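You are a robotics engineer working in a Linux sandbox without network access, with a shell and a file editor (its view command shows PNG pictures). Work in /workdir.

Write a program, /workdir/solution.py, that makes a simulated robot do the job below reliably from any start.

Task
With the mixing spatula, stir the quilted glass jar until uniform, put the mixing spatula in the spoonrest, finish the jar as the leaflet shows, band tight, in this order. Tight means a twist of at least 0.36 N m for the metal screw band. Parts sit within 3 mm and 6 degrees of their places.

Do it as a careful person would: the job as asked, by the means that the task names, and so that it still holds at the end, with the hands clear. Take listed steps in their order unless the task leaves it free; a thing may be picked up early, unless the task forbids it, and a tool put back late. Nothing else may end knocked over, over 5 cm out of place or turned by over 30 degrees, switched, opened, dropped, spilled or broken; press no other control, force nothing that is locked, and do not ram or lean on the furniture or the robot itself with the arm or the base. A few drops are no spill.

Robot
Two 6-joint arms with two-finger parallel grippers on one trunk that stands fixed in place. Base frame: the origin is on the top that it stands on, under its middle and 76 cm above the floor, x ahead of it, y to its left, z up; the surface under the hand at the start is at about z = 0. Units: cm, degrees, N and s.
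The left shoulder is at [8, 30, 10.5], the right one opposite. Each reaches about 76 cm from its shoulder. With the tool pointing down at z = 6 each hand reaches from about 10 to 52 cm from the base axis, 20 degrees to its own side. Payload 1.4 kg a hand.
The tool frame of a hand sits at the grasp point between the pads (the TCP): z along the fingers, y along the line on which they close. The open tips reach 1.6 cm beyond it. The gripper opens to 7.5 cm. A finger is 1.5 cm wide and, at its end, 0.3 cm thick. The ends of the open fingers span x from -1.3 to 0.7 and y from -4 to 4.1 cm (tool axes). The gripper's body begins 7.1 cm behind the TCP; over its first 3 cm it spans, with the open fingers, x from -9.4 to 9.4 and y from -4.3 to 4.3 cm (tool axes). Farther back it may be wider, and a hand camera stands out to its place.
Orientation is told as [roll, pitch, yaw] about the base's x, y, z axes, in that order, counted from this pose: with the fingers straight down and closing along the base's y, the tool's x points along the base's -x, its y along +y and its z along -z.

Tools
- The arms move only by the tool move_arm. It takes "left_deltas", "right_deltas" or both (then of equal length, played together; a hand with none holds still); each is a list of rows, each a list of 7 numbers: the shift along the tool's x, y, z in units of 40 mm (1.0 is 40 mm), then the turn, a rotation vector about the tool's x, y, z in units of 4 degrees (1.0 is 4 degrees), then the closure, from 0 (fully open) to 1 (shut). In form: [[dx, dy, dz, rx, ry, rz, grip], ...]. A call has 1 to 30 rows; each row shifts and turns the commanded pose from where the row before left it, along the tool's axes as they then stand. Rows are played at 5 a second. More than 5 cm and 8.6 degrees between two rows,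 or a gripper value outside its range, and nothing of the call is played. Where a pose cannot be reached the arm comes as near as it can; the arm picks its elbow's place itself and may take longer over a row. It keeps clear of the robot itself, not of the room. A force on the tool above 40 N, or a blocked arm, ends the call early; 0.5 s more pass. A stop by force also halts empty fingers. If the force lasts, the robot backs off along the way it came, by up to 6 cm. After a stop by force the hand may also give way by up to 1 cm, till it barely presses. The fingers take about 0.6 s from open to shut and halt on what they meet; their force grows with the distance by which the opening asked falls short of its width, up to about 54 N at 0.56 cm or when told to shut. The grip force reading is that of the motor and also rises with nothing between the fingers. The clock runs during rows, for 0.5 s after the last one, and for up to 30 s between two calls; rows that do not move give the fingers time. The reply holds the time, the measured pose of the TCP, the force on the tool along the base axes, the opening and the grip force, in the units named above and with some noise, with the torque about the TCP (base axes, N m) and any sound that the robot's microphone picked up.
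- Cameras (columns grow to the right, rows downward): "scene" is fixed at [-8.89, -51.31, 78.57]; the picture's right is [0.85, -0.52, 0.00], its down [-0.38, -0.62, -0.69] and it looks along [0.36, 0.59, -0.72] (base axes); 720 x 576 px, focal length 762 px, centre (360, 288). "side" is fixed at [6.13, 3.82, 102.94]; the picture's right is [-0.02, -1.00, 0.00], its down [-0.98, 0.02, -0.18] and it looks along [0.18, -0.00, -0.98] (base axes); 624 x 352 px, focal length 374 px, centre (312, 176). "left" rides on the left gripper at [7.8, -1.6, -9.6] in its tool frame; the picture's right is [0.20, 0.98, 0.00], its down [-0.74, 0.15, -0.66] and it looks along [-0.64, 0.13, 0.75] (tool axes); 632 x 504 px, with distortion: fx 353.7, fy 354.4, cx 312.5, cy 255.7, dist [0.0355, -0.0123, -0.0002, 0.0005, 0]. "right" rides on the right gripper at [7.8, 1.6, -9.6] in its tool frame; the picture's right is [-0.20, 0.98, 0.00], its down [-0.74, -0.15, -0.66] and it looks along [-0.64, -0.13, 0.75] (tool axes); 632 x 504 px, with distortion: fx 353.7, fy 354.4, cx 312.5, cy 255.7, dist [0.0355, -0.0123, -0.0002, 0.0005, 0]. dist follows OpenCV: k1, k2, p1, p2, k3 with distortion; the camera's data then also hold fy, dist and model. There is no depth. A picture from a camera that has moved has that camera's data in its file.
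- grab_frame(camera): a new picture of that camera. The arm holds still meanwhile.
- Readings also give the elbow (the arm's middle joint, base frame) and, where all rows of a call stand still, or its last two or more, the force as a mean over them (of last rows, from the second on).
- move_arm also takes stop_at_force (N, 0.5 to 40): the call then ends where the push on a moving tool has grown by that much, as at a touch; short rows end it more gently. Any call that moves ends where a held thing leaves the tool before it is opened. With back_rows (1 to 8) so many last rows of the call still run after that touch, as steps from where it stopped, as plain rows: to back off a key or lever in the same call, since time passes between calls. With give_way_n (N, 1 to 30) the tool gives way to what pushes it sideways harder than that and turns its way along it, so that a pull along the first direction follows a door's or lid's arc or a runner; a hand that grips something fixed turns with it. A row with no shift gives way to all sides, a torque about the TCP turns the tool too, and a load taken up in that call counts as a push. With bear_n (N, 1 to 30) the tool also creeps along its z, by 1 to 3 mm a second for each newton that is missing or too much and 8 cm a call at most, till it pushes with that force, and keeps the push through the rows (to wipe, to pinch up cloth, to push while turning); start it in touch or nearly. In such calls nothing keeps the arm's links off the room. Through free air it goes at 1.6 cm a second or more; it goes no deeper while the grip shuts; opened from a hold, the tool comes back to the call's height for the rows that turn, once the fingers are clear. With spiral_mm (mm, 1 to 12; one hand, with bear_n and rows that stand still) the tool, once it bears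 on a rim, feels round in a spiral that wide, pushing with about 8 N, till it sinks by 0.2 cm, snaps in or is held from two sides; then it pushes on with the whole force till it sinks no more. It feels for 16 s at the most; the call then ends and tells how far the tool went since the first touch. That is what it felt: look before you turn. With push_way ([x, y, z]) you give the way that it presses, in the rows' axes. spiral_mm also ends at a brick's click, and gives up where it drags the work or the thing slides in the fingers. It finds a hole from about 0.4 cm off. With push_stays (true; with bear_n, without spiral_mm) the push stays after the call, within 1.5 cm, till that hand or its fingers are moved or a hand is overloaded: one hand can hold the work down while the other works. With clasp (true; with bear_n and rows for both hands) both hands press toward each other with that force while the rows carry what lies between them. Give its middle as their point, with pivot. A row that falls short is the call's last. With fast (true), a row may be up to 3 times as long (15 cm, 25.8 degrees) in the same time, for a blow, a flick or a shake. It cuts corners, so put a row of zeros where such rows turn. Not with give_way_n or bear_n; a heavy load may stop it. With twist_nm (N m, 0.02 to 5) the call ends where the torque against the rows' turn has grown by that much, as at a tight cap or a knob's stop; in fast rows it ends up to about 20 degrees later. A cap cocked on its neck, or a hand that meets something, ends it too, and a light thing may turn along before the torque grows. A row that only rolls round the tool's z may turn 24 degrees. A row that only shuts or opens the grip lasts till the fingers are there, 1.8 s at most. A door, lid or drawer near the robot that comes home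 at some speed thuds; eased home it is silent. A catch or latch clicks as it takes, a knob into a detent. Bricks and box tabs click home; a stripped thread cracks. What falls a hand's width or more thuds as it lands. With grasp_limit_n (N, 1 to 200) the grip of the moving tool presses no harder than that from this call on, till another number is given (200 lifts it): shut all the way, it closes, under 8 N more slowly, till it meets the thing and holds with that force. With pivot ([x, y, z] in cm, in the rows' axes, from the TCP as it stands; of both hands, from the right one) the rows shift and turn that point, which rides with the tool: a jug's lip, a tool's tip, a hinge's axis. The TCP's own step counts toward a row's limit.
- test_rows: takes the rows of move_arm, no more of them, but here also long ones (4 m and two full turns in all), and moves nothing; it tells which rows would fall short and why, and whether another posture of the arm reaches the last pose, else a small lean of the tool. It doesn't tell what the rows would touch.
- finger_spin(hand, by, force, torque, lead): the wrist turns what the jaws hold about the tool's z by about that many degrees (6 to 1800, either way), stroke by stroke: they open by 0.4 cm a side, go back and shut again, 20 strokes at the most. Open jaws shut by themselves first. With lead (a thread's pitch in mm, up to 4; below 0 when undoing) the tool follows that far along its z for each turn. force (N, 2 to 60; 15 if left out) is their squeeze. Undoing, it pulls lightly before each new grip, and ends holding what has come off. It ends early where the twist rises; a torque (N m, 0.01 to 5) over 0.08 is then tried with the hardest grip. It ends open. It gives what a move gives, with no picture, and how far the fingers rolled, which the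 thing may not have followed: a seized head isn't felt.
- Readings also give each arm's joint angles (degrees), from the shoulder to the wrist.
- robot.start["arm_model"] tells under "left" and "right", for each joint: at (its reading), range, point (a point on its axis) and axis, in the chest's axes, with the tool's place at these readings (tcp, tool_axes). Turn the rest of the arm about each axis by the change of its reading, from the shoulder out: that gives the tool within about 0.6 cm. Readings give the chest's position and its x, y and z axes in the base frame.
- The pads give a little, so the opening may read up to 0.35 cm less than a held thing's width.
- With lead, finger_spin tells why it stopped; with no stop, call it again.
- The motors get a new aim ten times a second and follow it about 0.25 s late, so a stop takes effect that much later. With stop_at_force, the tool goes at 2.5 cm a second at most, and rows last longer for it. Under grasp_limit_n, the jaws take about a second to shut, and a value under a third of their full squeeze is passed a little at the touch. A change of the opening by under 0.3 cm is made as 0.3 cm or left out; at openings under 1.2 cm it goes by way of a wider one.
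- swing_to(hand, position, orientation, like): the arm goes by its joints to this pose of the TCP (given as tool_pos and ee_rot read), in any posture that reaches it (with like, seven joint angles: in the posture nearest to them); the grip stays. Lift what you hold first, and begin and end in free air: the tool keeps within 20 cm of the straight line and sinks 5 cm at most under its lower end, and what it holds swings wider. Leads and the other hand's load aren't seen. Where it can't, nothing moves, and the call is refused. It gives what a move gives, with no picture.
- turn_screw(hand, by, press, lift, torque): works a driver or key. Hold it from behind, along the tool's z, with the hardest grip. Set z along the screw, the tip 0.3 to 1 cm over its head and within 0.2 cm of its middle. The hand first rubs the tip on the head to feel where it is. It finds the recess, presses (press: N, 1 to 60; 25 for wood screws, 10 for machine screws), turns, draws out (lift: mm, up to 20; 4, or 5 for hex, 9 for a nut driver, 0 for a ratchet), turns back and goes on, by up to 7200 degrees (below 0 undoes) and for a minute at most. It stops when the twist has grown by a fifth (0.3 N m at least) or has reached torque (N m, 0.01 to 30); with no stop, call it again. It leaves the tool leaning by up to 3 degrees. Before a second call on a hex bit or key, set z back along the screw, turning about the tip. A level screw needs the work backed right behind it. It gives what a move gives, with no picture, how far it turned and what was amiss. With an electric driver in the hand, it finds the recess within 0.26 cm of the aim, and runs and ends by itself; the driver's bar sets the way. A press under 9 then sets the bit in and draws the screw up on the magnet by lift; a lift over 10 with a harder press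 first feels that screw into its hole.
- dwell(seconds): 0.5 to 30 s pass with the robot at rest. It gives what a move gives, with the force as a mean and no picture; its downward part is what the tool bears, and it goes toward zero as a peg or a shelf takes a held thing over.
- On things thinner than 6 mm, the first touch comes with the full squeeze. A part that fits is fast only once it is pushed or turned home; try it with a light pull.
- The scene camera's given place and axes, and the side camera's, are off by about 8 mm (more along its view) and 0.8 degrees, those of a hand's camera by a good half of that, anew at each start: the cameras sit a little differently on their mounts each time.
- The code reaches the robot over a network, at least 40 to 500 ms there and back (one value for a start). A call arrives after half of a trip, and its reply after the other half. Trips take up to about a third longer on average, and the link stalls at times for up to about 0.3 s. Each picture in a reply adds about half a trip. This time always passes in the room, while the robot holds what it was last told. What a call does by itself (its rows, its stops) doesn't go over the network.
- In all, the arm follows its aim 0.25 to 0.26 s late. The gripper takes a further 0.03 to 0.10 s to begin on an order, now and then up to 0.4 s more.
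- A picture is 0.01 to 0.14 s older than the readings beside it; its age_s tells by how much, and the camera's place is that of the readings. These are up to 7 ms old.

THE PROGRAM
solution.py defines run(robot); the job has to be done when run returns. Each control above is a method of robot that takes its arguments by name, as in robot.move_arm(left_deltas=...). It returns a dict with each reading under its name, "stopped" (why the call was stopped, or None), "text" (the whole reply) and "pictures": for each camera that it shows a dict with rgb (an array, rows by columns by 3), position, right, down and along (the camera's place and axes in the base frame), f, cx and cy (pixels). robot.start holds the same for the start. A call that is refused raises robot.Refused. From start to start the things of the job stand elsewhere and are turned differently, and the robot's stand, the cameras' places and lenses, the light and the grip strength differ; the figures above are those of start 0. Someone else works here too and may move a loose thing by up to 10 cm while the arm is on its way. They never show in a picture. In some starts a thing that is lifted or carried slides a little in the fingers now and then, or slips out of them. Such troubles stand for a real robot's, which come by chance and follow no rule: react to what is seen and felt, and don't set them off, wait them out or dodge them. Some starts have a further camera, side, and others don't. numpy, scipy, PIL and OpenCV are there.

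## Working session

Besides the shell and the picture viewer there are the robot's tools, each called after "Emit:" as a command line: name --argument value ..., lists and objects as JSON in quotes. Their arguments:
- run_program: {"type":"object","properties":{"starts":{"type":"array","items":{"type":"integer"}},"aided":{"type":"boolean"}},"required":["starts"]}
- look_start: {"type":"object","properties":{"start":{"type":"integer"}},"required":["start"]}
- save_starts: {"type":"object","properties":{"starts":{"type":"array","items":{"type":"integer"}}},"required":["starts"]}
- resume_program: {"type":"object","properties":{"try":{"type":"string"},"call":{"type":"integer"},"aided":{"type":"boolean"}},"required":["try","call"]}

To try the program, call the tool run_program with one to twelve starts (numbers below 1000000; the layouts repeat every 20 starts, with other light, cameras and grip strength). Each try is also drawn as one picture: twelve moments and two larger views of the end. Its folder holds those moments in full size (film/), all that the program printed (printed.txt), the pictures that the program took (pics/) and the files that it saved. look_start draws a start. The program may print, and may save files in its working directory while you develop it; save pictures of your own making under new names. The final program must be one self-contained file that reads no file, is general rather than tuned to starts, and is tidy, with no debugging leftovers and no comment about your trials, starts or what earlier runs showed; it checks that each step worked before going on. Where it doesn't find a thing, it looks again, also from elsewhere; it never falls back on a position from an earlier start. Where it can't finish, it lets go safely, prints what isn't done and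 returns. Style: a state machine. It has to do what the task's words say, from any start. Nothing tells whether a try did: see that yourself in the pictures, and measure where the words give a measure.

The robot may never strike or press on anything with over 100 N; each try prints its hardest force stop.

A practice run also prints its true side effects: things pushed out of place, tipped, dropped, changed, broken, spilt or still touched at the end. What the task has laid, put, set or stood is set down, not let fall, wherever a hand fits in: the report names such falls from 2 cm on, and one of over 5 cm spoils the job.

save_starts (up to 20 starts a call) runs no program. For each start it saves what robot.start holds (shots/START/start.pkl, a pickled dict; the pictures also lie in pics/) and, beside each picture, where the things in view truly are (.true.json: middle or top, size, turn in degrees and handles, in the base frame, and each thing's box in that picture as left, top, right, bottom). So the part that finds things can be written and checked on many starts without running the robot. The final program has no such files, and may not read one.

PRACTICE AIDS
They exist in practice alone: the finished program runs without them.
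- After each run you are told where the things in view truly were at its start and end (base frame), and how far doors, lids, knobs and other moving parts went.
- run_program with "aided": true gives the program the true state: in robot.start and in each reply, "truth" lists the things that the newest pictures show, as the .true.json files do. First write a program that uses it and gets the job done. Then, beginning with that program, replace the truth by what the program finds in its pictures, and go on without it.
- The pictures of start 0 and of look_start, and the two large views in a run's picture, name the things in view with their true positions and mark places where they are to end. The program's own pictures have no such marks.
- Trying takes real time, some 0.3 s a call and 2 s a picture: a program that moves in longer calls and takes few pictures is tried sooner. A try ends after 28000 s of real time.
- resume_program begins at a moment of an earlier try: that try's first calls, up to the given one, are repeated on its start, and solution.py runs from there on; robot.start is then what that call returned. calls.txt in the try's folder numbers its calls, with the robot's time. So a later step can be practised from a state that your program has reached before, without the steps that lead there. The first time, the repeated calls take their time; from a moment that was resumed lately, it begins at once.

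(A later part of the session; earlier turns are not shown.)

Emit:
run_program --starts '[1,2,3,4,6,7,8,10,11,13,15,17]' --aided true

```text
start 1: the program ran to its end; ended at 632 s after 217 calls; force stops 0; side effects: spatula is still touched; picture: runs/066_start1/film.png
truly, at the start (base frame, cm): mixing spatula middle [25.9, -13.3, 0.3], turned -12.0 degrees; quilted glass jar middle [31.1, 5.1, 5.1], turned -90.0 degrees; spoonrest inside top [42.0, -7.5, 0.4], turned -90.0 degrees; flat metal lid middle [21.4, 16.1, 2.1], turned -90.0 degrees; round scrub label middle [43.2, 30.9, 3.9], turned -91.0 degrees; jar collar middle [41.8, 12.6, 1.7], turned -91.0 degrees; small wooden scoop middle [46.4, 24.5, 4.5], turned -91.0 degrees; essential oil vial middle [46.3, 19.0, 3.6], turned -91.0 degrees; metal screw band middle [28.5, 24.9, 0.8], turned -60.0 degrees; jar finishing board middle [42.7, 20.0, 2.0], turned -91.0 degrees; lid middle [33.5, 41.5, 7.5], turned -80.0 degrees; vanilla cap middle [26.0, 34.5, 9.8], turned -78.0 degrees; medium measuring spoon middle [30.9, -25.0, 0.6], turned 7.0 degrees; small measuring spoon middle [29.1, -29.9, 0.5], turned -2.0 degrees; lavender oil bottle middle [33.5, 41.5, 4.0], turned -80.0 degrees; vanilla extract bottle middle [26.0, 34.5, 5.1], turned -78.0 degrees
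truly, at the end (base frame, cm): mixing spatula middle [31.4, 4.9, 21.6], turned 130.0 degrees; quilted glass jar middle [31.6, 4.9, 5.1], turned -91.0 degrees; spoonrest inside top [42.0, -7.5, 0.4], turned -90.0 degrees; flat metal lid middle [21.4, 16.1, 2.1], turned -90.0 degrees; round scrub label middle [43.2, 30.9, 3.9], turned -91.0 degrees; jar collar middle [41.8, 12.6, 1.7], turned -91.0 degrees; small wooden scoop middle [46.4, 24.5, 4.5], turned -91.0 degrees; essential oil vial middle [46.3, 19.0, 3.6], turned -91.0 degrees; metal screw band middle [28.5, 24.9, 0.8], turned -60.0 degrees; wooden lid rest middle [21.4, 16.1, 1.0], turned -90.0 degrees; large measuring spoon middle [31.5, -4.2, 0.9], turned 20.0 degrees; spoonrest middle [42.0, -7.5, 0.6], turned -90.0 degrees; vanilla extract bottle middle [26.0, 34.5, 5.1], turned -78.0 degrees; jar finishing board middle [42.7, 20.0, 2.0], turned -91.0 degrees; jar leaflet middle [59.0, 8.0, 13.3], turned -90.0 degrees; lid middle [33.5, 41.5, 7.5], turned -80.0 degrees
truly, parts that move: kitchen scale tare button slides from 0 (shut) to 2 (open) mm: -0 at the start, -0 to -0 on the way, -0 at the end
until 217

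start 2: the program ran to its end; ended at 748 s after 270 calls; force stops 0; side effects: spatula is still touched; picture: runs/066_start2/film.png
truly, at the start (base frame, cm): mixing spatula middle [17.6, -14.3, 0.3], turned -10.0 degrees; quilted glass jar middle [31.1, 5.1, 5.1], turned -90.0 degrees; spoonrest inside top [42.0, -7.5, 0.4], turned -90.0 degrees; flat metal lid middle [20.5, 13.7, 2.1], turned -82.0 degrees; round scrub label middle [43.4, 30.4, 3.9], turned -90.0 degrees; jar collar middle [42.2, 12.1, 1.7], turned -90.0 degrees; small wooden scoop middle [46.6, 24.0, 4.5], turned -90.0 degrees; essential oil vial middle [46.6, 18.5, 3.6], turned -90.0 degrees; metal screw band middle [28.5, 24.9, 0.8], turned -60.0 degrees; jar finishing board middle [43.0, 19.5, 2.0], turned -90.0 degrees; lid middle [33.5, 41.5, 7.5], turned -80.0 degrees; vanilla cap middle [26.0, 34.5, 9.8], turned -78.0 degrees; medium measuring spoon middle [30.9, -25.0, 0.6], turned 7.0 degrees; small measuring spoon middle [29.1, -29.9, 0.5], turned -2.0 degrees; lavender oil bottle middle [33.5, 41.5, 4.0], turned -80.0 degrees; vanilla extract bottle middle [26.0, 34.5, 5.1], turned -78.0 degrees
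truly, at the end (base frame, cm): mixing spatula middle [31.1, 4.7, 21.2], turned -154.0 degrees; quilted glass jar middle [31.6, 4.6, 5.1], turned -91.0 degrees; spoonrest inside top [42.0, -7.5, 0.4], turned -90.0 degrees; flat metal lid middle [20.5, 13.7, 2.1], turned -82.0 degrees; round scrub label middle [43.4, 30.4, 3.9], turned -90.0 degrees; jar collar middle [42.2, 12.1, 1.7], turned -90.0 degrees; small wooden scoop middle [46.6, 24.0, 4.5], turned -90.0 degrees; essential oil vial middle [46.6, 18.5, 3.6], turned -90.0 degrees; metal screw band middle [28.5, 24.9, 0.8], turned -60.0 degrees; wooden lid rest middle [20.5, 13.7, 1.0], turned -82.0 degrees; large measuring spoon middle [31.5, -4.2, 0.9], turned 20.0 degrees; spoonrest middle [42.0, -7.5, 0.6], turned -90.0 degrees; jar finishing board middle [43.0, 19.5, 2.0], turned -90.0 degrees; vanilla extract bottle middle [26.0, 34.5, 5.1], turned -78.0 degrees; jar leaflet middle [59.1, 6.6, 13.3], turned -90.0 degrees; lid middle [33.5, 41.5, 7.5], turned -80.0 degrees
! take the spatula 68  the spatula is no longer where it was
until 270

start 3: the program ran to its end; ended at 585 s after 217 calls; force stops 0; side effects: spatula is still touched; picture: runs/066_start3/film.png
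truly, at the start (base frame, cm): mixing spatula middle [28.2, -18.2, 0.3], turned 1.0 degrees; quilted glass jar middle [31.1, 5.1, 5.1], turned -90.0 degrees; spoonrest inside top [42.0, -7.5, 0.4], turned -90.0 degrees; flat metal lid middle [22.7, 14.5, 2.1], turned -71.0 degrees; round scrub label middle [43.4, 30.4, 3.9], turned -90.0 degrees; jar collar middle [42.2, 12.1, 1.7], turned -90.0 degrees; small wooden scoop middle [46.6, 24.0, 4.5], turned -90.0 degrees; essential oil vial middle [46.6, 18.5, 3.6], turned -90.0 degrees; metal screw band middle [28.5, 24.9, 0.8], turned -60.0 degrees; jar finishing board middle [43.0, 19.5, 2.0], turned -90.0 degrees; lid middle [33.5, 41.5, 7.5], turned -80.0 degrees; vanilla cap middle [26.0, 34.5, 9.8], turned -78.0 degrees; medium measuring spoon middle [30.9, -25.0, 0.6], turned 7.0 degrees; small measuring spoon middle [29.1, -29.9, 0.5], turned -2.0 degrees; lavender oil bottle middle [33.5, 41.5, 4.0], turned -80.0 degrees; vanilla extract bottle middle [26.0, 34.5, 5.1], turned -78.0 degrees
truly, at the end (base frame, cm): mixing spatula middle [31.0, 4.9, 21.5], turned 128.0 degrees; quilted glass jar middle [31.5, 4.8, 5.1], turned -91.0 degrees; spoonrest inside top [42.0, -7.5, 0.4], turned -90.0 degrees; flat metal lid middle [22.7, 14.5, 2.1], turned -71.0 degrees; round scrub label middle [43.4, 30.4, 3.9], turned -90.0 degrees; jar collar middle [42.2, 12.1, 1.7], turned -90.0 degrees; small wooden scoop middle [46.6, 24.0, 4.5], turned -90.0 degrees; essential oil vial middle [46.6, 18.5, 3.6], turned -90.0 degrees; metal screw band middle [28.5, 24.9, 0.8], turned -60.0 degrees; wooden lid rest middle [22.7, 14.5, 1.0], turned -71.0 degrees; large measuring spoon middle [31.5, -4.2, 0.9], turned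 20.0 degrees; jar finishing board middle [43.0, 19.5, 2.0], turned -90.0 degrees; vanilla extract bottle middle [26.0, 34.5, 5.1], turned -78.0 degrees; spoonrest middle [42.0, -7.5, 0.6], turned -90.0 degrees; jar leaflet middle [59.6, 7.1, 13.3], turned -91.0 degrees; lid middle [33.5, 41.5, 7.5], turned -80.0 degrees
truly, parts that move: kitchen scale tare button slides from 0 (shut) to 2 (open) mm: -0 at the start, -0 to -0 on the way, -0 at the end
until 217

start 4: the program ran to its end; ended at 592 s after 217 calls; force stops 0; side effects: spatula is still touched; picture: runs/066_start4/film.png
truly, at the start (base frame, cm): mixing spatula middle [27.0, -16.6, 0.3], turned -18.0 degrees; quilted glass jar middle [31.1, 5.1, 5.1], turned -90.0 degrees; spoonrest inside top [42.0, -7.5, 0.4], turned -90.0 degrees; flat metal lid middle [21.3, 15.0, 2.1], turned -87.0 degrees; round scrub label middle [43.4, 30.4, 3.9], turned -90.0 degrees; jar collar middle [42.2, 12.1, 1.7], turned -90.0 degrees; small wooden scoop middle [46.6, 24.0, 4.5], turned -90.0 degrees; essential oil vial middle [46.6, 18.5, 3.6], turned -90.0 degrees; metal screw band middle [28.5, 24.9, 0.8], turned -60.0 degrees; jar finishing board middle [43.0, 19.5, 2.0], turned -90.0 degrees; lid middle [33.5, 41.5, 7.5], turned -80.0 degrees; vanilla cap middle [26.0, 34.5, 9.8], turned -78.0 degrees; medium measuring spoon middle [30.9, -25.0, 0.6], turned 7.0 degrees; small measuring spoon middle [29.1, -29.9, 0.5], turned -2.0 degrees; lavender oil bottle middle [33.5, 41.5, 4.0], turned -80.0 degrees; vanilla extract bottle middle [26.0, 34.5, 5.1], turned -78.0 degrees
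truly, at the end (base frame, cm): mixing spatula middle [31.2, 4.2, 21.9], turned 139.0 degrees; quilted glass jar middle [31.2, 4.3, 5.1], turned -94.0 degrees; spoonrest inside top [42.0, -7.5, 0.4], turned -90.0 degrees; flat metal lid middle [21.3, 15.0, 2.1], turned -87.0 degrees; round scrub label middle [43.4, 30.4, 3.9], turned -90.0 degrees; jar collar middle [42.2, 12.1, 1.7], turned -90.0 degrees; small wooden scoop middle [46.6, 24.0, 4.5], turned -90.0 degrees; essential oil vial middle [46.6, 18.5, 3.6], turned -90.0 degrees; metal screw band middle [28.5, 24.9, 0.8], turned -60.0 degrees; wooden lid rest middle [21.3, 15.0, 1.0], turned -87.0 degrees; large measuring spoon middle [31.5, -4.2, 0.9], turned 20.0 degrees; vanilla cap middle [26.0, 34.5, 9.8], turned -78.0 degrees; spoonrest middle [42.0, -7.5, 0.6], turned -90.0 degrees; jar finishing board middle [43.0, 19.5, 2.0], turned -90.0 degrees; vanilla extract bottle middle [26.0, 34.5, 5.1], turned -78.0 degrees; jar leaflet middle [59.5, 9.6, 13.3], turned -91.0 degrees
truly, parts that move: kitchen scale tare button slides from 0 (shut) to 2 (open) mm: -0 at the start, -0 to -0 on the way, -0 at the end
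until 217

start 6: the program ran to its end; ended at 642 s after 217 calls; force stops 0; side effects: spatula is still touched; picture: runs/066_start6/film.png
truly, at the start (base frame, cm): mixing spatula middle [26.5, -16.3, 0.3], turned -25.0 degrees; quilted glass jar middle [31.1, 5.1, 5.1], turned -90.0 degrees; spoonrest inside top [42.0, -7.5, 0.4], turned -90.0 degrees; flat metal lid middle [23.9, 15.5, 2.1], turned -83.0 degrees; round scrub label middle [43.4, 30.4, 3.9], turned -90.0 degrees; jar collar middle [42.2, 12.1, 1.7], turned -90.0 degrees; small wooden scoop middle [46.6, 24.0, 4.5], turned -90.0 degrees; essential oil vial middle [46.6, 18.5, 3.6], turned -90.0 degrees; metal screw band middle [28.5, 24.9, 0.8], turned -60.0 degrees; jar finishing board middle [43.0, 19.5, 2.0], turned -90.0 degrees; lid middle [33.5, 41.5, 7.5], turned -80.0 degrees; vanilla cap middle [26.0, 34.5, 9.8], turned -78.0 degrees; medium measuring spoon middle [30.9, -25.0, 0.6], turned 7.0 degrees; small measuring spoon middle [29.1, -29.9, 0.5], turned -2.0 degrees; lavender oil bottle middle [33.5, 41.5, 4.0], turned -80.0 degrees; vanilla extract bottle middle [26.0, 34.5, 5.1], turned -78.0 degrees
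truly, at the end (base frame, cm): mixing spatula middle [31.2, 4.8, 20.9], turned -116.0 degrees; quilted glass jar middle [31.4, 4.8, 5.1], turned -92.0 degrees; spoonrest inside top [42.0, -7.5, 0.4], turned -90.0 degrees; flat metal lid middle [23.9, 15.5, 2.1], turned -83.0 degrees; round scrub label middle [43.4, 30.4, 3.9], turned -90.0 degrees; jar collar middle [42.2, 12.1, 1.7], turned -90.0 degrees; small wooden scoop middle [46.6, 24.0, 4.5], turned -90.0 degrees; essential oil vial middle [46.6, 18.5, 3.6], turned -90.0 degrees; metal screw band middle [28.5, 24.9, 0.8], turned -60.0 degrees; wooden lid rest middle [23.9, 15.5, 1.0], turned -83.0 degrees; large measuring spoon middle [31.5, -4.2, 0.9], turned 20.0 degrees; spoonrest middle [42.0, -7.5, 0.6], turned -90.0 degrees; vanilla extract bottle middle [26.0, 34.5, 5.1], turned -78.0 degrees; jar finishing board middle [43.0, 19.5, 2.0], turned -90.0 degrees; jar leaflet middle [59.7, 8.7, 13.3], turned -90.0 degrees; medium measuring spoon middle [30.9, -25.0, 0.6], turned 7.0 degrees
until 217

start 7: the program ran to its end; ended at 594 s after 219 calls; force stops 0; side effects: spatula is still touched; picture: runs/066_start7/film.png
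truly, at the start (base frame, cm): mixing spatula middle [19.8, -16.6, 0.3], turned -2.0 degrees; quilted glass jar middle [31.1, 5.1, 5.1], turned -90.0 degrees; spoonrest inside top [42.0, -7.5, 0.4], turned -90.0 degrees; flat metal lid middle [25.3, 15.3, 2.1], turned -90.0 degrees; round scrub label middle [43.1, 29.9, 3.9], turned -91.0 degrees; jar collar middle [41.7, 11.6, 1.7], turned -91.0 degrees; small wooden scoop middle [46.2, 23.4, 4.5], turned -91.0 degrees; essential oil vial middle [46.2, 17.9, 3.6], turned -91.0 degrees; metal screw band middle [28.5, 24.9, 0.8], turned -60.0 degrees; jar finishing board middle [42.6, 19.0, 2.0], turned -91.0 degrees; lid middle [33.5, 41.5, 7.5], turned -80.0 degrees; vanilla cap middle [26.0, 34.5, 9.8], turned -78.0 degrees; medium measuring spoon middle [30.9, -25.0, 0.6], turned 7.0 degrees; small measuring spoon middle [29.1, -29.9, 0.5], turned -2.0 degrees; lavender oil bottle middle [33.5, 41.5, 4.0], turned -80.0 degrees; vanilla extract bottle middle [26.0, 34.5, 5.1], turned -78.0 degrees
truly, at the end (base frame, cm): mixing spatula middle [31.7, 4.5, 21.7], turned 152.0 degrees; quilted glass jar middle [31.5, 4.9, 5.1], turned -92.0 degrees; spoonrest inside top [42.0, -7.5, 0.4], turned -90.0 degrees; flat metal lid middle [25.3, 15.3, 2.1], turned -90.0 degrees; round scrub label middle [43.1, 29.9, 3.9], turned -91.0 degrees; jar collar middle [41.7, 11.6, 1.7], turned -91.0 degrees; small wooden scoop middle [46.2, 23.4, 4.5], turned -91.0 degrees; essential oil vial middle [46.2, 17.9, 3.6], turned -91.0 degrees; metal screw band middle [28.5, 24.9, 0.8], turned -60.0 degrees; wooden lid rest middle [25.3, 15.3, 1.0], turned -90.0 degrees; large measuring spoon middle [31.5, -4.2, 0.9], turned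 20.0 degrees; vanilla cap middle [26.0, 34.5, 9.8], turned -78.0 degrees; jar finishing board middle [42.6, 19.0, 2.0], turned -91.0 degrees; spoonrest middle [42.0, -7.5, 0.6], turned -90.0 degrees; vanilla extract bottle middle [26.0, 34.5, 5.1], turned -78.0 degrees; jar leaflet middle [60.4, 7.0, 13.3], turned -90.0 degrees
truly, parts that move: kitchen scale tare button slides from 0 (shut) to 2 (open) mm: -0 at the start, -0 to -0 on the way, -0 at the end
until 219

start 8: the program ran to its end; ended at 651 s after 217 calls; force stops 0; side effects: spatula is still touched; picture: runs/066_start8/film.png
truly, at the start (base frame, cm): mixing spatula middle [24.7, -13.4, 0.3], turned -8.0 degrees; quilted glass jar middle [31.1, 5.1, 5.1], turned -90.0 degrees; spoonrest inside top [42.0, -7.5, 0.4], turned -90.0 degrees; flat metal lid middle [26.0, 14.8, 2.1], turned -86.0 degrees; round scrub label middle [42.6, 30.9, 3.9], turned -88.0 degrees; jar collar middle [41.9, 12.6, 1.7], turned -88.0 degrees; small wooden scoop middle [46.0, 24.6, 4.5], turned -88.0 degrees; essential oil vial middle [46.1, 19.1, 3.6], turned -88.0 degrees; metal screw band middle [28.5, 24.9, 0.8], turned -60.0 degrees; jar finishing board middle [42.5, 20.0, 2.0], turned -88.0 degrees; lid middle [33.5, 41.5, 7.5], turned -80.0 degrees; vanilla cap middle [26.0, 34.5, 9.8], turned -78.0 degrees; medium measuring spoon middle [30.9, -25.0, 0.6], turned 7.0 degrees; small measuring spoon middle [29.1, -29.9, 0.5], turned -2.0 degrees; lavender oil bottle middle [33.5, 41.5, 4.0], turned -80.0 degrees; vanilla extract bottle middle [26.0, 34.5, 5.1], turned -78.0 degrees
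truly, at the end (base frame, cm): mixing spatula middle [31.2, 4.9, 21.7], turned 152.0 degrees; quilted glass jar middle [31.3, 5.0, 5.1], turned -92.0 degrees; spoonrest inside top [42.0, -7.5, 0.4], turned -90.0 degrees; flat metal lid middle [26.0, 14.8, 2.1], turned -86.0 degrees; round scrub label middle [42.6, 30.9, 3.9], turned -88.0 degrees; jar collar middle [41.9, 12.6, 1.7], turned -88.0 degrees; small wooden scoop middle [46.0, 24.6, 4.5], turned -88.0 degrees; essential oil vial middle [46.1, 19.1, 3.6], turned -88.0 degrees; metal screw band middle [28.5, 24.9, 0.8], turned -60.0 degrees; wooden lid rest middle [26.0, 14.8, 1.0], turned -86.0 degrees; large measuring spoon middle [31.5, -4.2, 0.9], turned 20.0 degrees; vanilla cap middle [26.0, 34.5, 9.8], turned -78.0 degrees; spoonrest middle [42.0, -7.5, 0.6], turned -90.0 degrees; vanilla extract bottle middle [26.0, 34.5, 5.1], turned -78.0 degrees; jar finishing board middle [42.5, 20.0, 2.0], turned -88.0 degrees; jar leaflet middle [59.5, 7.6, 13.3], turned -90.0 degrees
truly, parts that move: kitchen scale tare button slides from 0 (shut) to 2 (open) mm: -0 at the start, -0 to -0 on the way, -0 at the end
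until 217

start 10: the program ran to its end; ended at 601 s after 218 calls; force stops 0; side effects: spatula is still touched; picture: runs/066_start10/film.png
truly, at the start (base frame, cm): mixing spatula middle [16.6, -14.0, 0.3], turned 7.0 degrees; quilted glass jar middle [31.1, 5.1, 5.1], turned -90.0 degrees; spoonrest inside top [42.0, -7.5, 0.4], turned -90.0 degrees; flat metal lid middle [24.9, 15.5, 2.1], turned -89.0 degrees; round scrub label middle [43.4, 30.4, 3.9], turned -90.0 degrees; jar collar middle [42.2, 12.1, 1.7], turned -90.0 degrees; small wooden scoop middle [46.6, 24.0, 4.5], turned -90.0 degrees; essential oil vial middle [46.6, 18.5, 3.6], turned -90.0 degrees; metal screw band middle [28.5, 24.9, 0.8], turned -60.0 degrees; jar finishing board middle [43.0, 19.5, 2.0], turned -90.0 degrees; lid middle [33.5, 41.5, 7.5], turned -80.0 degrees; vanilla cap middle [26.0, 34.5, 9.8], turned -78.0 degrees; medium measuring spoon middle [30.9, -25.0, 0.6], turned 7.0 degrees; small measuring spoon middle [29.1, -29.9, 0.5], turned -2.0 degrees; lavender oil bottle middle [33.5, 41.5, 4.0], turned -80.0 degrees; vanilla extract bottle middle [26.0, 34.5, 5.1], turned -78.0 degrees
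truly, at the end (base frame, cm): mixing spatula middle [31.4, 4.7, 21.7], turned -157.0 degrees; quilted glass jar middle [31.4, 4.8, 5.1], turned -90.0 degrees; spoonrest inside top [42.0, -7.5, 0.4], turned -90.0 degrees; flat metal lid middle [24.9, 15.5, 2.1], turned -89.0 degrees; round scrub label middle [43.4, 30.4, 3.9], turned -90.0 degrees; jar collar middle [42.2, 12.1, 1.7], turned -90.0 degrees; small wooden scoop middle [46.6, 24.0, 4.5], turned -90.0 degrees; essential oil vial middle [46.6, 18.5, 3.6], turned -90.0 degrees; metal screw band middle [28.5, 24.9, 0.8], turned -60.0 degrees; wooden lid rest middle [24.9, 15.5, 1.0], turned -89.0 degrees; large measuring spoon middle [31.5, -4.2, 0.9], turned 20.0 degrees; vanilla cap middle [26.0, 34.5, 9.8], turned -78.0 degrees; spoonrest middle [42.0, -7.5, 0.6], turned -90.0 degrees; vanilla extract bottle middle [26.0, 34.5, 5.1], turned -78.0 degrees; jar finishing board middle [43.0, 19.5, 2.0], turned -90.0 degrees; jar leaflet middle [59.0, 8.0, 13.3], turned -90.0 degrees
truly, parts that move: kitchen scale tare button slides from 0 (shut) to 2 (open) mm: -0 at the start, -0 to -0 on the way, -0 at the end
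until 218

start 11: the program ran to its end; ended at 728 s after 251 calls; force stops 0; side effects: spatula is still touched; picture: runs/066_start11/film.png
truly, at the start (base frame, cm): mixing spatula middle [24.7, -19.0, 0.3], turned 3.0 degrees; quilted glass jar middle [31.1, 5.1, 5.1], turned -90.0 degrees; spoonrest inside top [42.0, -7.5, 0.4], turned -90.0 degrees; flat metal lid middle [20.4, 13.9, 2.1], turned -101.0 degrees; round scrub label middle [43.4, 30.4, 3.9], turned -90.0 degrees; jar collar middle [42.2, 12.1, 1.7], turned -90.0 degrees; small wooden scoop middle [46.6, 24.0, 4.5], turned -90.0 degrees; essential oil vial middle [46.6, 18.5, 3.6], turned -90.0 degrees; metal screw band middle [28.5, 24.9, 0.8], turned -60.0 degrees; jar finishing board middle [43.0, 19.5, 2.0], turned -90.0 degrees; lid middle [33.5, 41.5, 7.5], turned -80.0 degrees; vanilla cap middle [26.0, 34.5, 9.8], turned -78.0 degrees; medium measuring spoon middle [30.9, -25.0, 0.6], turned 7.0 degrees; small measuring spoon middle [29.1, -29.9, 0.5], turned -2.0 degrees; lavender oil bottle middle [33.5, 41.5, 4.0], turned -80.0 degrees; vanilla extract bottle middle [26.0, 34.5, 5.1], turned -78.0 degrees
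truly, at the end (base frame, cm): mixing spatula middle [31.3, 4.6, 20.8], turned -139.0 degrees; quilted glass jar middle [31.3, 4.8, 5.1], turned -91.0 degrees; spoonrest inside top [42.0, -7.5, 0.4], turned -90.0 degrees; flat metal lid middle [20.4, 13.9, 2.1], turned -101.0 degrees; round scrub label middle [43.4, 30.4, 3.9], turned -90.0 degrees; jar collar middle [42.2, 12.1, 1.7], turned -90.0 degrees; small wooden scoop middle [46.6, 24.0, 4.5], turned -90.0 degrees; essential oil vial middle [46.6, 18.5, 3.6], turned -90.0 degrees; metal screw band middle [28.5, 24.9, 0.8], turned -60.0 degrees; wooden lid rest middle [20.4, 13.9, 1.0], turned -101.0 degrees; large measuring spoon middle [31.5, -4.2, 0.9], turned 20.0 degrees; spoonrest middle [42.0, -7.5, 0.6], turned -90.0 degrees; vanilla extract bottle middle [26.0, 34.5, 5.1], turned -78.0 degrees; jar finishing board middle [43.0, 19.5, 2.0], turned -90.0 degrees; jar leaflet middle [59.6, 7.9, 13.3], turned -89.0 degrees; lid middle [33.5, 41.5, 7.5], turned -80.0 degrees
truly, parts that move: kitchen scale tare button slides from 0 (shut) to 2 (open) mm: -0 at the start, -0 to -0 on the way, -0 at the end
until 251

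start 13: the program ran to its end; ended at 604 s after 217 calls; force stops 0; side effects: spatula is still touched; picture: runs/066_start13/film.png
truly, at the start (base frame, cm): mixing spatula middle [25.8, -16.3, 0.3], turned 2.0 degrees; quilted glass jar middle [31.1, 5.1, 5.1], turned -90.0 degrees; spoonrest inside top [42.0, -7.5, 0.4], turned -90.0 degrees; flat metal lid middle [25.6, 14.4, 2.1], turned -93.0 degrees; round scrub label middle [43.4, 30.4, 3.9], turned -90.0 degrees; jar collar middle [42.2, 12.1, 1.7], turned -90.0 degrees; small wooden scoop middle [46.6, 24.0, 4.5], turned -90.0 degrees; essential oil vial middle [46.6, 18.5, 3.6], turned -90.0 degrees; metal screw band middle [28.5, 24.9, 0.8], turned -60.0 degrees; jar finishing board middle [43.0, 19.5, 2.0], turned -90.0 degrees; lid middle [33.5, 41.5, 7.5], turned -80.0 degrees; vanilla cap middle [26.0, 34.5, 9.8], turned -78.0 degrees; medium measuring spoon middle [30.9, -25.0, 0.6], turned 7.0 degrees; lavender oil bottle middle [33.5, 41.5, 4.0], turned -80.0 degrees; small measuring spoon middle [29.1, -29.9, 0.5], turned -2.0 degrees; vanilla extract bottle middle [26.0, 34.5, 5.1], turned -78.0 degrees
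truly, at the end (base frame, cm): mixing spatula middle [31.0, 5.1, 21.2], turned -62.0 degrees; quilted glass jar middle [31.5, 4.9, 5.1], turned -90.0 degrees; spoonrest inside top [42.0, -7.5, 0.4], turned -90.0 degrees; flat metal lid middle [25.6, 14.4, 2.1], turned -93.0 degrees; round scrub label middle [43.4, 30.4, 3.9], turned -90.0 degrees; jar collar middle [42.2, 12.1, 1.7], turned -90.0 degrees; small wooden scoop middle [46.6, 24.0, 4.5], turned -90.0 degrees; essential oil vial middle [46.6, 18.5, 3.6], turned -90.0 degrees; metal screw band middle [28.5, 24.9, 0.8], turned -60.0 degrees; wooden lid rest middle [25.6, 14.4, 1.0], turned -93.0 degrees; large measuring spoon middle [31.5, -4.2, 0.9], turned 20.0 degrees; vanilla cap middle [26.0, 34.5, 9.8], turned -78.0 degrees; vanilla extract bottle middle [26.0, 34.5, 5.1], turned -78.0 degrees; spoonrest middle [42.0, -7.5, 0.6], turned -90.0 degrees; jar finishing board middle [43.0, 19.5, 2.0], turned -90.0 degrees; jar leaflet middle [60.2, 7.4, 13.3], turned -90.0 degrees
until 217

start 15: the program ran to its end; ended at 594 s after 217 calls; force stops 0; side effects: spatula is still touched; picture: runs/066_start15/film.png
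truly, at the start (base frame, cm): mixing spatula middle [22.6, -16.6, 0.3], turned -19.0 degrees; quilted glass jar middle [31.1, 5.1, 5.1], turned -90.0 degrees; spoonrest inside top [42.0, -7.5, 0.4], turned -90.0 degrees; flat metal lid middle [25.3, 14.9, 2.1], turned -106.0 degrees; round scrub label middle [43.4, 30.4, 3.9], turned -90.0 degrees; jar collar middle [42.2, 12.1, 1.7], turned -90.0 degrees; small wooden scoop middle [46.6, 24.0, 4.5], turned -90.0 degrees; essential oil vial middle [46.6, 18.5, 3.6], turned -90.0 degrees; metal screw band middle [28.5, 24.9, 0.8], turned -60.0 degrees; jar finishing board middle [43.0, 19.5, 2.0], turned -90.0 degrees; lid middle [33.5, 41.5, 7.5], turned -80.0 degrees; vanilla cap middle [26.0, 34.5, 9.8], turned -78.0 degrees; medium measuring spoon middle [30.9, -25.0, 0.6], turned 7.0 degrees; small measuring spoon middle [29.1, -29.9, 0.5], turned -2.0 degrees; lavender oil bottle middle [33.5, 41.5, 4.0], turned -80.0 degrees; vanilla extract bottle middle [26.0, 34.5, 5.1], turned -78.0 degrees
truly, at the end (base frame, cm): mixing spatula middle [31.5, 4.8, 21.3], turned 175.0 degrees; quilted glass jar middle [31.5, 4.8, 5.1], turned -91.0 degrees; spoonrest inside top [42.0, -7.5, 0.4], turned -90.0 degrees; flat metal lid middle [25.3, 14.9, 2.1], turned -106.0 degrees; round scrub label middle [43.4, 30.4, 3.9], turned -90.0 degrees; jar collar middle [42.2, 12.1, 1.7], turned -90.0 degrees; small wooden scoop middle [46.6, 24.0, 4.5], turned -90.0 degrees; essential oil vial middle [46.6, 18.5, 3.6], turned -90.0 degrees; metal screw band middle [28.5, 24.9, 0.8], turned -60.0 degrees; wooden lid rest middle [25.3, 14.9, 1.0], turned -106.0 degrees; large measuring spoon middle [31.5, -4.2, 0.9],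 turned 20.0 degrees; vanilla cap middle [26.0, 34.5, 9.8], turned -78.0 degrees; spoonrest middle [42.0, -7.5, 0.6], turned -90.0 degrees; jar finishing board middle [43.0, 19.5, 2.0], turned -90.0 degrees; vanilla extract bottle middle [26.0, 34.5, 5.1], turned -78.0 degrees; jar leaflet middle [59.4, 7.5, 13.3], turned -89.0 degrees
truly, parts that move: kitchen scale tare button slides from 0 (shut) to 2 (open) mm: -0 at the start, -0 to -0 on the way, -0 at the end
until 217

start 17: the program ran to its end; ended at 643 s after 238 calls; force stops 0; side effects: spatula is still touched; picture: runs/066_start17/film.png
truly, at the start (base frame, cm): mixing spatula middle [18.4, -19.3, 0.3], turned 0.0 degrees; quilted glass jar middle [31.1, 5.1, 5.1], turned -90.0 degrees; spoonrest inside top [42.0, -7.5, 0.4], turned -90.0 degrees; flat metal lid middle [22.0, 14.5, 2.1], turned -95.0 degrees; round scrub label middle [43.4, 30.4, 3.9], turned -90.0 degrees; jar collar middle [42.2, 12.1, 1.7], turned -90.0 degrees; small wooden scoop middle [46.6, 24.0, 4.5], turned -90.0 degrees; essential oil vial middle [46.6, 18.5, 3.6], turned -90.0 degrees; metal screw band middle [28.5, 24.9, 0.8], turned -60.0 degrees; jar finishing board middle [43.0, 19.5, 2.0], turned -90.0 degrees; lid middle [33.5, 41.5, 7.5], turned -80.0 degrees; vanilla cap middle [26.0, 34.5, 9.8], turned -78.0 degrees; medium measuring spoon middle [30.9, -25.0, 0.6], turned 7.0 degrees; small measuring spoon middle [29.1, -29.9, 0.5], turned -2.0 degrees; lavender oil bottle middle [33.5, 41.5, 4.0], turned -80.0 degrees; vanilla extract bottle middle [26.0, 34.5, 5.1], turned -78.0 degrees
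truly, at the end (base frame, cm): mixing spatula middle [31.5, 4.9, 21.4], turned -166.0 degrees; quilted glass jar middle [31.4, 4.9, 5.1], turned -92.0 degrees; spoonrest inside top [42.0, -7.5, 0.4], turned -90.0 degrees; flat metal lid middle [22.0, 14.5, 2.1], turned -95.0 degrees; round scrub label middle [43.4, 30.4, 3.9], turned -90.0 degrees; jar collar middle [42.2, 12.1, 1.7], turned -90.0 degrees; small wooden scoop middle [46.6, 24.0, 4.5], turned -90.0 degrees; essential oil vial middle [46.6, 18.5, 3.6], turned -90.0 degrees; metal screw band middle [28.5, 24.9, 0.8], turned -60.0 degrees; wooden lid rest middle [22.0, 14.5, 1.0], turned -95.0 degrees; large measuring spoon middle [31.5, -4.2, 0.9], turned 20.0 degrees; vanilla cap middle [26.0, 34.5, 9.8], turned -78.0 degrees; spoonrest middle [42.0, -7.5, 0.6], turned -90.0 degrees; vanilla extract bottle middle [26.0, 34.5, 5.1], turned -78.0 degrees; jar finishing board middle [43.0, 19.5, 2.0], turned -90.0 degrees; jar leaflet middle [59.8, 9.0, 13.3], turned -89.0 degrees
truly, parts that move: kitchen scale tare button slides from 0 (shut) to 2 (open) mm: -0 at the start, -0 to -0 on the way, -0 at the end
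until 238
```

```bash
cd /workdir && ./build.sh && ls && cat tmp/pour3a.py && cat pour3.py && cat src/h_stir.py
```

```text
1915 lines
__pycache__
build.sh
design.py
dev.py
dry.py
dry2.py
ed.py
fit2.py
fitkin.py
hands.py
kin.py
lab.py
lab2.py
lablab.py
last.sh
lg.sh
meas.py
mix2.py
mixlab.py
mont.py
peel.py
pics
pl.sh
pour.py
pour2.py
pour3.py
runs
sfm.py
shots
solution.py
src
start0
stirlab.py
t.py
t_calib.py
tfind.py
tips.py
tmp
truth.py
wrap.py
import sys; sys.path.insert(0,'/workdir')
from pour3 import *
K={'flat':wave((3,6),(1,29),(0,1)),'diag':path(2.9,8,1,37,2.2,90,flip=40,n=179),'U':wave((2.9,8),(1,37),(2.4,4,-90)),'arch':wave((2.9,8),(1,37),(2.4,4,90)),
 'liss':wave((2.9,7),(1.4,17),(2.6,4.6)),'chop':wave((2.4,23),(1.4,37),(4.6,6)),'edge':wave((2.6,17),(2,5),(1.5,29)),'circ':wave((2.7,7),(1.9,7.25,90),(2.6,4.6)),
 'slowz':wave((3,6),(1,41),(3,15)),'beat':wave((2.9,7),(1.2,31),(3,6.3))}
N=list(K);S=[1,2,3,4,6,7,8,10,11,13,15,17]
PAT={s:[(n,K[n]) for n in [N[(i+j*(1,3,7,9)[i%4]+5*(i>9))%10] for j in range(5)]] for i,s in enumerate(S)}
def run(robot): main(robot,PAT)
from pour2 import *
def wave(flat,side,up,n=179):
    """each: (amp,period,phase); up is a 0..amp raised cosine"""
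    k=np.arange(n+1);r=np.minimum(1,np.minimum(k/3,k[::-1]/8));w=lambda a,p,f=0:a*np.sin(2*pi*k/p+np.radians(f))
    return np.c_[r*w(*side),r*w(*flat),r*(up[0]+w(*up))/2,0*k,0*k]
def band(v,jar):
    h=heading(v.camera[:3,3]-jar);P=jar+2.7*np.array([direction(h+a) for a in np.arange(-50,50,.5)])+np.arange(6.5,.3,-.025)[:,None,None]*Z
    return sample(v.rgb,v.project(P),cv2.INTER_CUBIC)
def views(bench):
    L,A=bench.arms;J=bench.places[Jar];jar=J[:3,3];yaw=L.bearing_of(J);o={}
    A.move(upright_spatula(bench,12.5),speed=12);q=A.goal.copy();A.swing(q-45*SWIVEL)
    L.travel(L.posture(view_pose(L,jar+5*Z,-Z,20.5,60,(0,-.45))));v=L.look();bench.measure_jar([v]);jar=bench.places[Jar][:3,3];o['top']=plane(v,jar+5*Z,X,Y,(-3.6,3.6),(-3.6,3.6),55,0);o['sides']=[]
    for d in (25,-30):
        L.travel(L.posture(pose(jar+8*Z-7.5*direction(yaw+d),hand_turn(yaw+d,40))));o['sides'].append(band(L.look(),jar))
    L.travel(L.posture(side_grip(jar+16*Z,side_yaw(bench),8)));A.swing(q);return o
def mix5(bench,rounds,out,tip=1.0):
    left,right=bench.arms;R=bench.rig.robot;yaw=side_yaw(bench)
    right.travel(bench.overhand(upright_spatula(bench,12)))
    bench.measure_held(right,side_views(bench),(0.4,0.3,0.5,0,4,2),2)
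    while len(out)<len(rounds):
        name,P=rounds[len(out)]
        hold_neck(bench);right.move(upright_spatula(bench,11),speed=12,still=1)
        bench.measure_held(right,[left.look()],(0.25,0.05,0.1,0,4,0),2)
        right.move(upright_spatula(bench,11),upright_spatula(bench,tip),speed=8)
        perform2(right,P)
        right.move(upright_spatula(bench,11),speed=8,still=1)
        v=left.look();log('look',name,R.t,tipT(R),time.strftime('%T'))
        bench.measure_held(right,[v],(0.25,0.05,0.1,0,4,0),2);log('hold',*gap(right.hold@Spatula.grasp,pose()))
        left.press(0,left.push_point);left.open();left.shift(-5*direction(yaw))
        out.append(dict(name=name,wall=v.rgb[:440,150:480][::-1,::-1].copy(),**views(bench)));keep(out)
def main(robot,PAT):
    s=which(robot);out=[]
    STATES['stir']=(lambda b,t:mix5(b,PAT[s],out),Spatula,'take the spatula')
    go(robot,until='lay the spatula in the spoonrest',scene=False)
# ---------------------------------------------------------------- stirring

SWIRLS = (4, -4, 4, -4)              # the turns of one round
ROUNDS = (3, 5)                      # at least and at most
SWEEP = (1.9, 2.7)                   # how far the blade swings edgewise and flat on


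def handy(bench, tool, spare):
    """Whether the right hand can hold the spatula so, and also that much nearer to the robot."""
    arm = bench.right
    tools = [shifted(tool, -spare * direction(yaw)) for yaw in (0, arm.bearing_of(tool))]
    return (bench.room_for(arm, Spatula, tool)[0] > 1
            and arm.margin(shifted(tool, 5 * Z), tool, *tools) > 4
            and arm.may_go(shifted(tool, 4 * Z), *tools))


def roomy_spot(bench, lying, grasp):
    """The nearest bare spot to which a grasp brings the spatula, with room for the proper one."""
    def bare(spot):
        line = apply(spot, np.linspace(-Spatula.tip, Spatula.tip, 12))
        gaps = [other.distance(frame, line).min() for other, frame in bench.places.items()]
        return min(*gaps, *Spatula.distance(spot, bench.clutter)) > 2

    spots = [level((x, y, lying[2, 3]), yaw)
             for x in range(23, 34, 2) for y in range(-26, 0, 2) for yaw in range(-60, 21, 10)]
    spots.sort(key=lambda spot: apart(spot, lying) + gap(spot, lying)[1] / 10)
    return next((spot for spot in spots if bare(spot) and handy(bench, spot @ grasp, 0.5)
                 and handy(bench, spot @ Spatula.grasp, 2.5)), lying)


def take_spatula(bench, thing):
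    """Take the spatula by its handle; where that lies too near the robot, move it out first."""
    arm = bench.right
    if not arm.held and not handy(bench, bench.place(Spatula) @ Spatula.grasp, 0.8):
        pick_up(bench, Spatula, Spatula.middle_grasps)
        bench.origins[Spatula] = roomy_spot(bench, bench.origins[Spatula], inverse(arm.hold))
        arm.askew = True
    take(bench, Spatula)


def side_views(bench):
    """Two pictures of the jar from the side, by the left hand."""
    arm, jar = bench.left, bench.place(Jar)
    yaws = arm.bearing_of(jar) + np.array([27, -33])
    postures = [arm.posture(pose(jar[:3, 3] + 13 * Z - 12 * direction(yaw), hand_turn(yaw, 33)))
                for yaw in yaws]
    views = []
    for posture in sorted(postures, key=lambda posture: np.abs(posture - arm.goal).max()):
        arm.travel(posture)
        views.append(arm.look())
    bench.measure_jar(views)
    return views


def upright_spatula(bench, height):
    """The hand's pose that holds the spatula on the jar's axis, its tip at a height."""
    arm, jar = bench.right, bench.places[Jar]
    rotation = turn((arm.bearing_of(jar) - 120) * Z) @ turn(90 * Y)
    return pose(jar[:3, 3] + height * Z, rotation) @ pose(-Spatula.tip) @ inverse(arm.hold)


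def side_grip(centre, yaw, back=0.0):
    """The left hand's pose on the jar's neck or band, from the side."""
    return pose(centre - back * direction(yaw), hand_turn(yaw, 68)) @ pose(-0.8 * Z)


def side_yaw(bench):
    """The heading of the left hand in that grip; it leaves room for the right one."""
    return bench.right.bearing_of(bench.place(Jar)) - 83


def hold_neck(bench):
    """Take the jar by its neck in the left hand, and press it on the table."""
    arm, yaw = bench.left, side_yaw(bench)
    neck = bench.places[Jar][:3, 3] + 9.3 * Z
    arm.move(side_grip(neck + Z, yaw, 7), side_grip(neck, yaw, 3))
    arm.move(side_grip(neck, yaw), speed=3)
    arm.shut()
    require(abs(arm.opening - Jar.neck) < 0.25, "the left hand missed the jar's neck")
    arm.press(8, 0.8 * Z)


def tint(view, yaw):
    """How brown the top of the contents is, on the near side of the jar in the left hand."""
    outward = np.array([-direction(yaw + angle) for angle in range(-50, 50)])
    points = apply(view.tool, 0.8 * Z) + 2.75 * outward - np.arange(2.2, 4.8, 0.05)[:, None, None] * Z
    red, _, blue = sample(view.rgb, view.project(points)).mean((0, 1))
    return np.log(red / blue)


def swirl(arm, turns):
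    """Run the blade out to the jar's wall, round it and back; the wrist stays as it is."""
    angles = np.linspace(0, 2 * np.pi * abs(turns), 7 * abs(turns) + 1)
    ramp = np.minimum(1, np.minimum(angles, angles[::-1]) / 3)
    path = ramp[:, None] * SWEEP * np.c_[np.cos(angles), np.sign(turns) * np.sin(angles)]
    path = path @ (arm.target @ arm.hold)[:3, 1:3].T
    levers = np.radians(arm.levers(arm.goal, apply(arm.hold, Spatula.tip)))[:3]
    arm.play(arm.goal + np.c_[path @ np.linalg.inv(levers), 0 * path])


def blended(tints):
    """Whether the stirring is done: another round has changed nothing."""
    rounds = len(tints) - 1
    return rounds >= ROUNDS[1] or (rounds >= ROUNDS[0] and tints[-2] - tints[-1] < 0.02)


def stir(bench, thing):
    """Hold the jar and stir in rounds, both ways, looking at it and at the blade after each."""
    left, right = bench.arms
    yaw = side_yaw(bench)
    right.travel(bench.overhand(upright_spatula(bench, 12)))
    bench.measure_held(right, side_views(bench), (0.4, 0.3, 0.5, 0, 4, 2))
    hold_neck(bench)
    right.move(upright_spatula(bench, 11), speed=5, still=1)
    while True:
        view = left.look()
        bench.blends[bench.rounds:] = [tint(view, yaw)]
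        if blended(bench.blends):
            break
        bench.measure_held(right, [view], (0.25, 0.05, 0.1, 0, 4, 0))
        right.move(upright_spatula(bench, 11), upright_spatula(bench, 1.35), speed=6)
        for turns in SWIRLS:
            swirl(right, turns)
        bench.rounds += 1
        right.move(upright_spatula(bench, 11), speed=6, still=1)
    left.press(0, left.push_point)
    left.open()
    left.shift(-5 * direction(yaw))


def lay_spatula(bench, thing):
    """Lay the spatula along the middle of the spoonrest."""
    arm = bench.right
    bench.park(bench.left)
    bench.place(Spoonrest)
    floor = pose(1.45 * Z)
    grasp = bench.best_grasp(arm, Spoonrest, [floor @ inverse(arm.hold)])
    arm.travel(arm.posture(over(arm, bench.places[Spoonrest] @ grasp, 6)))
    view = arm.look()
    rest = bench.measure(Spoonrest, [view])
    bench.measure_held(arm, [view], (0.3, 0.1, 0.2, 0, 3, 1), leeway=2.2)
    lying = inverse(rest) @ set_down(bench, arm, rest @ floor)
    ends = apply(lying, [Spatula.tip, -Spatula.tip])
    require((np.abs(ends[:, :2]) < (12, 2.8)).all(), "the spatula is not in the spoonrest")
```

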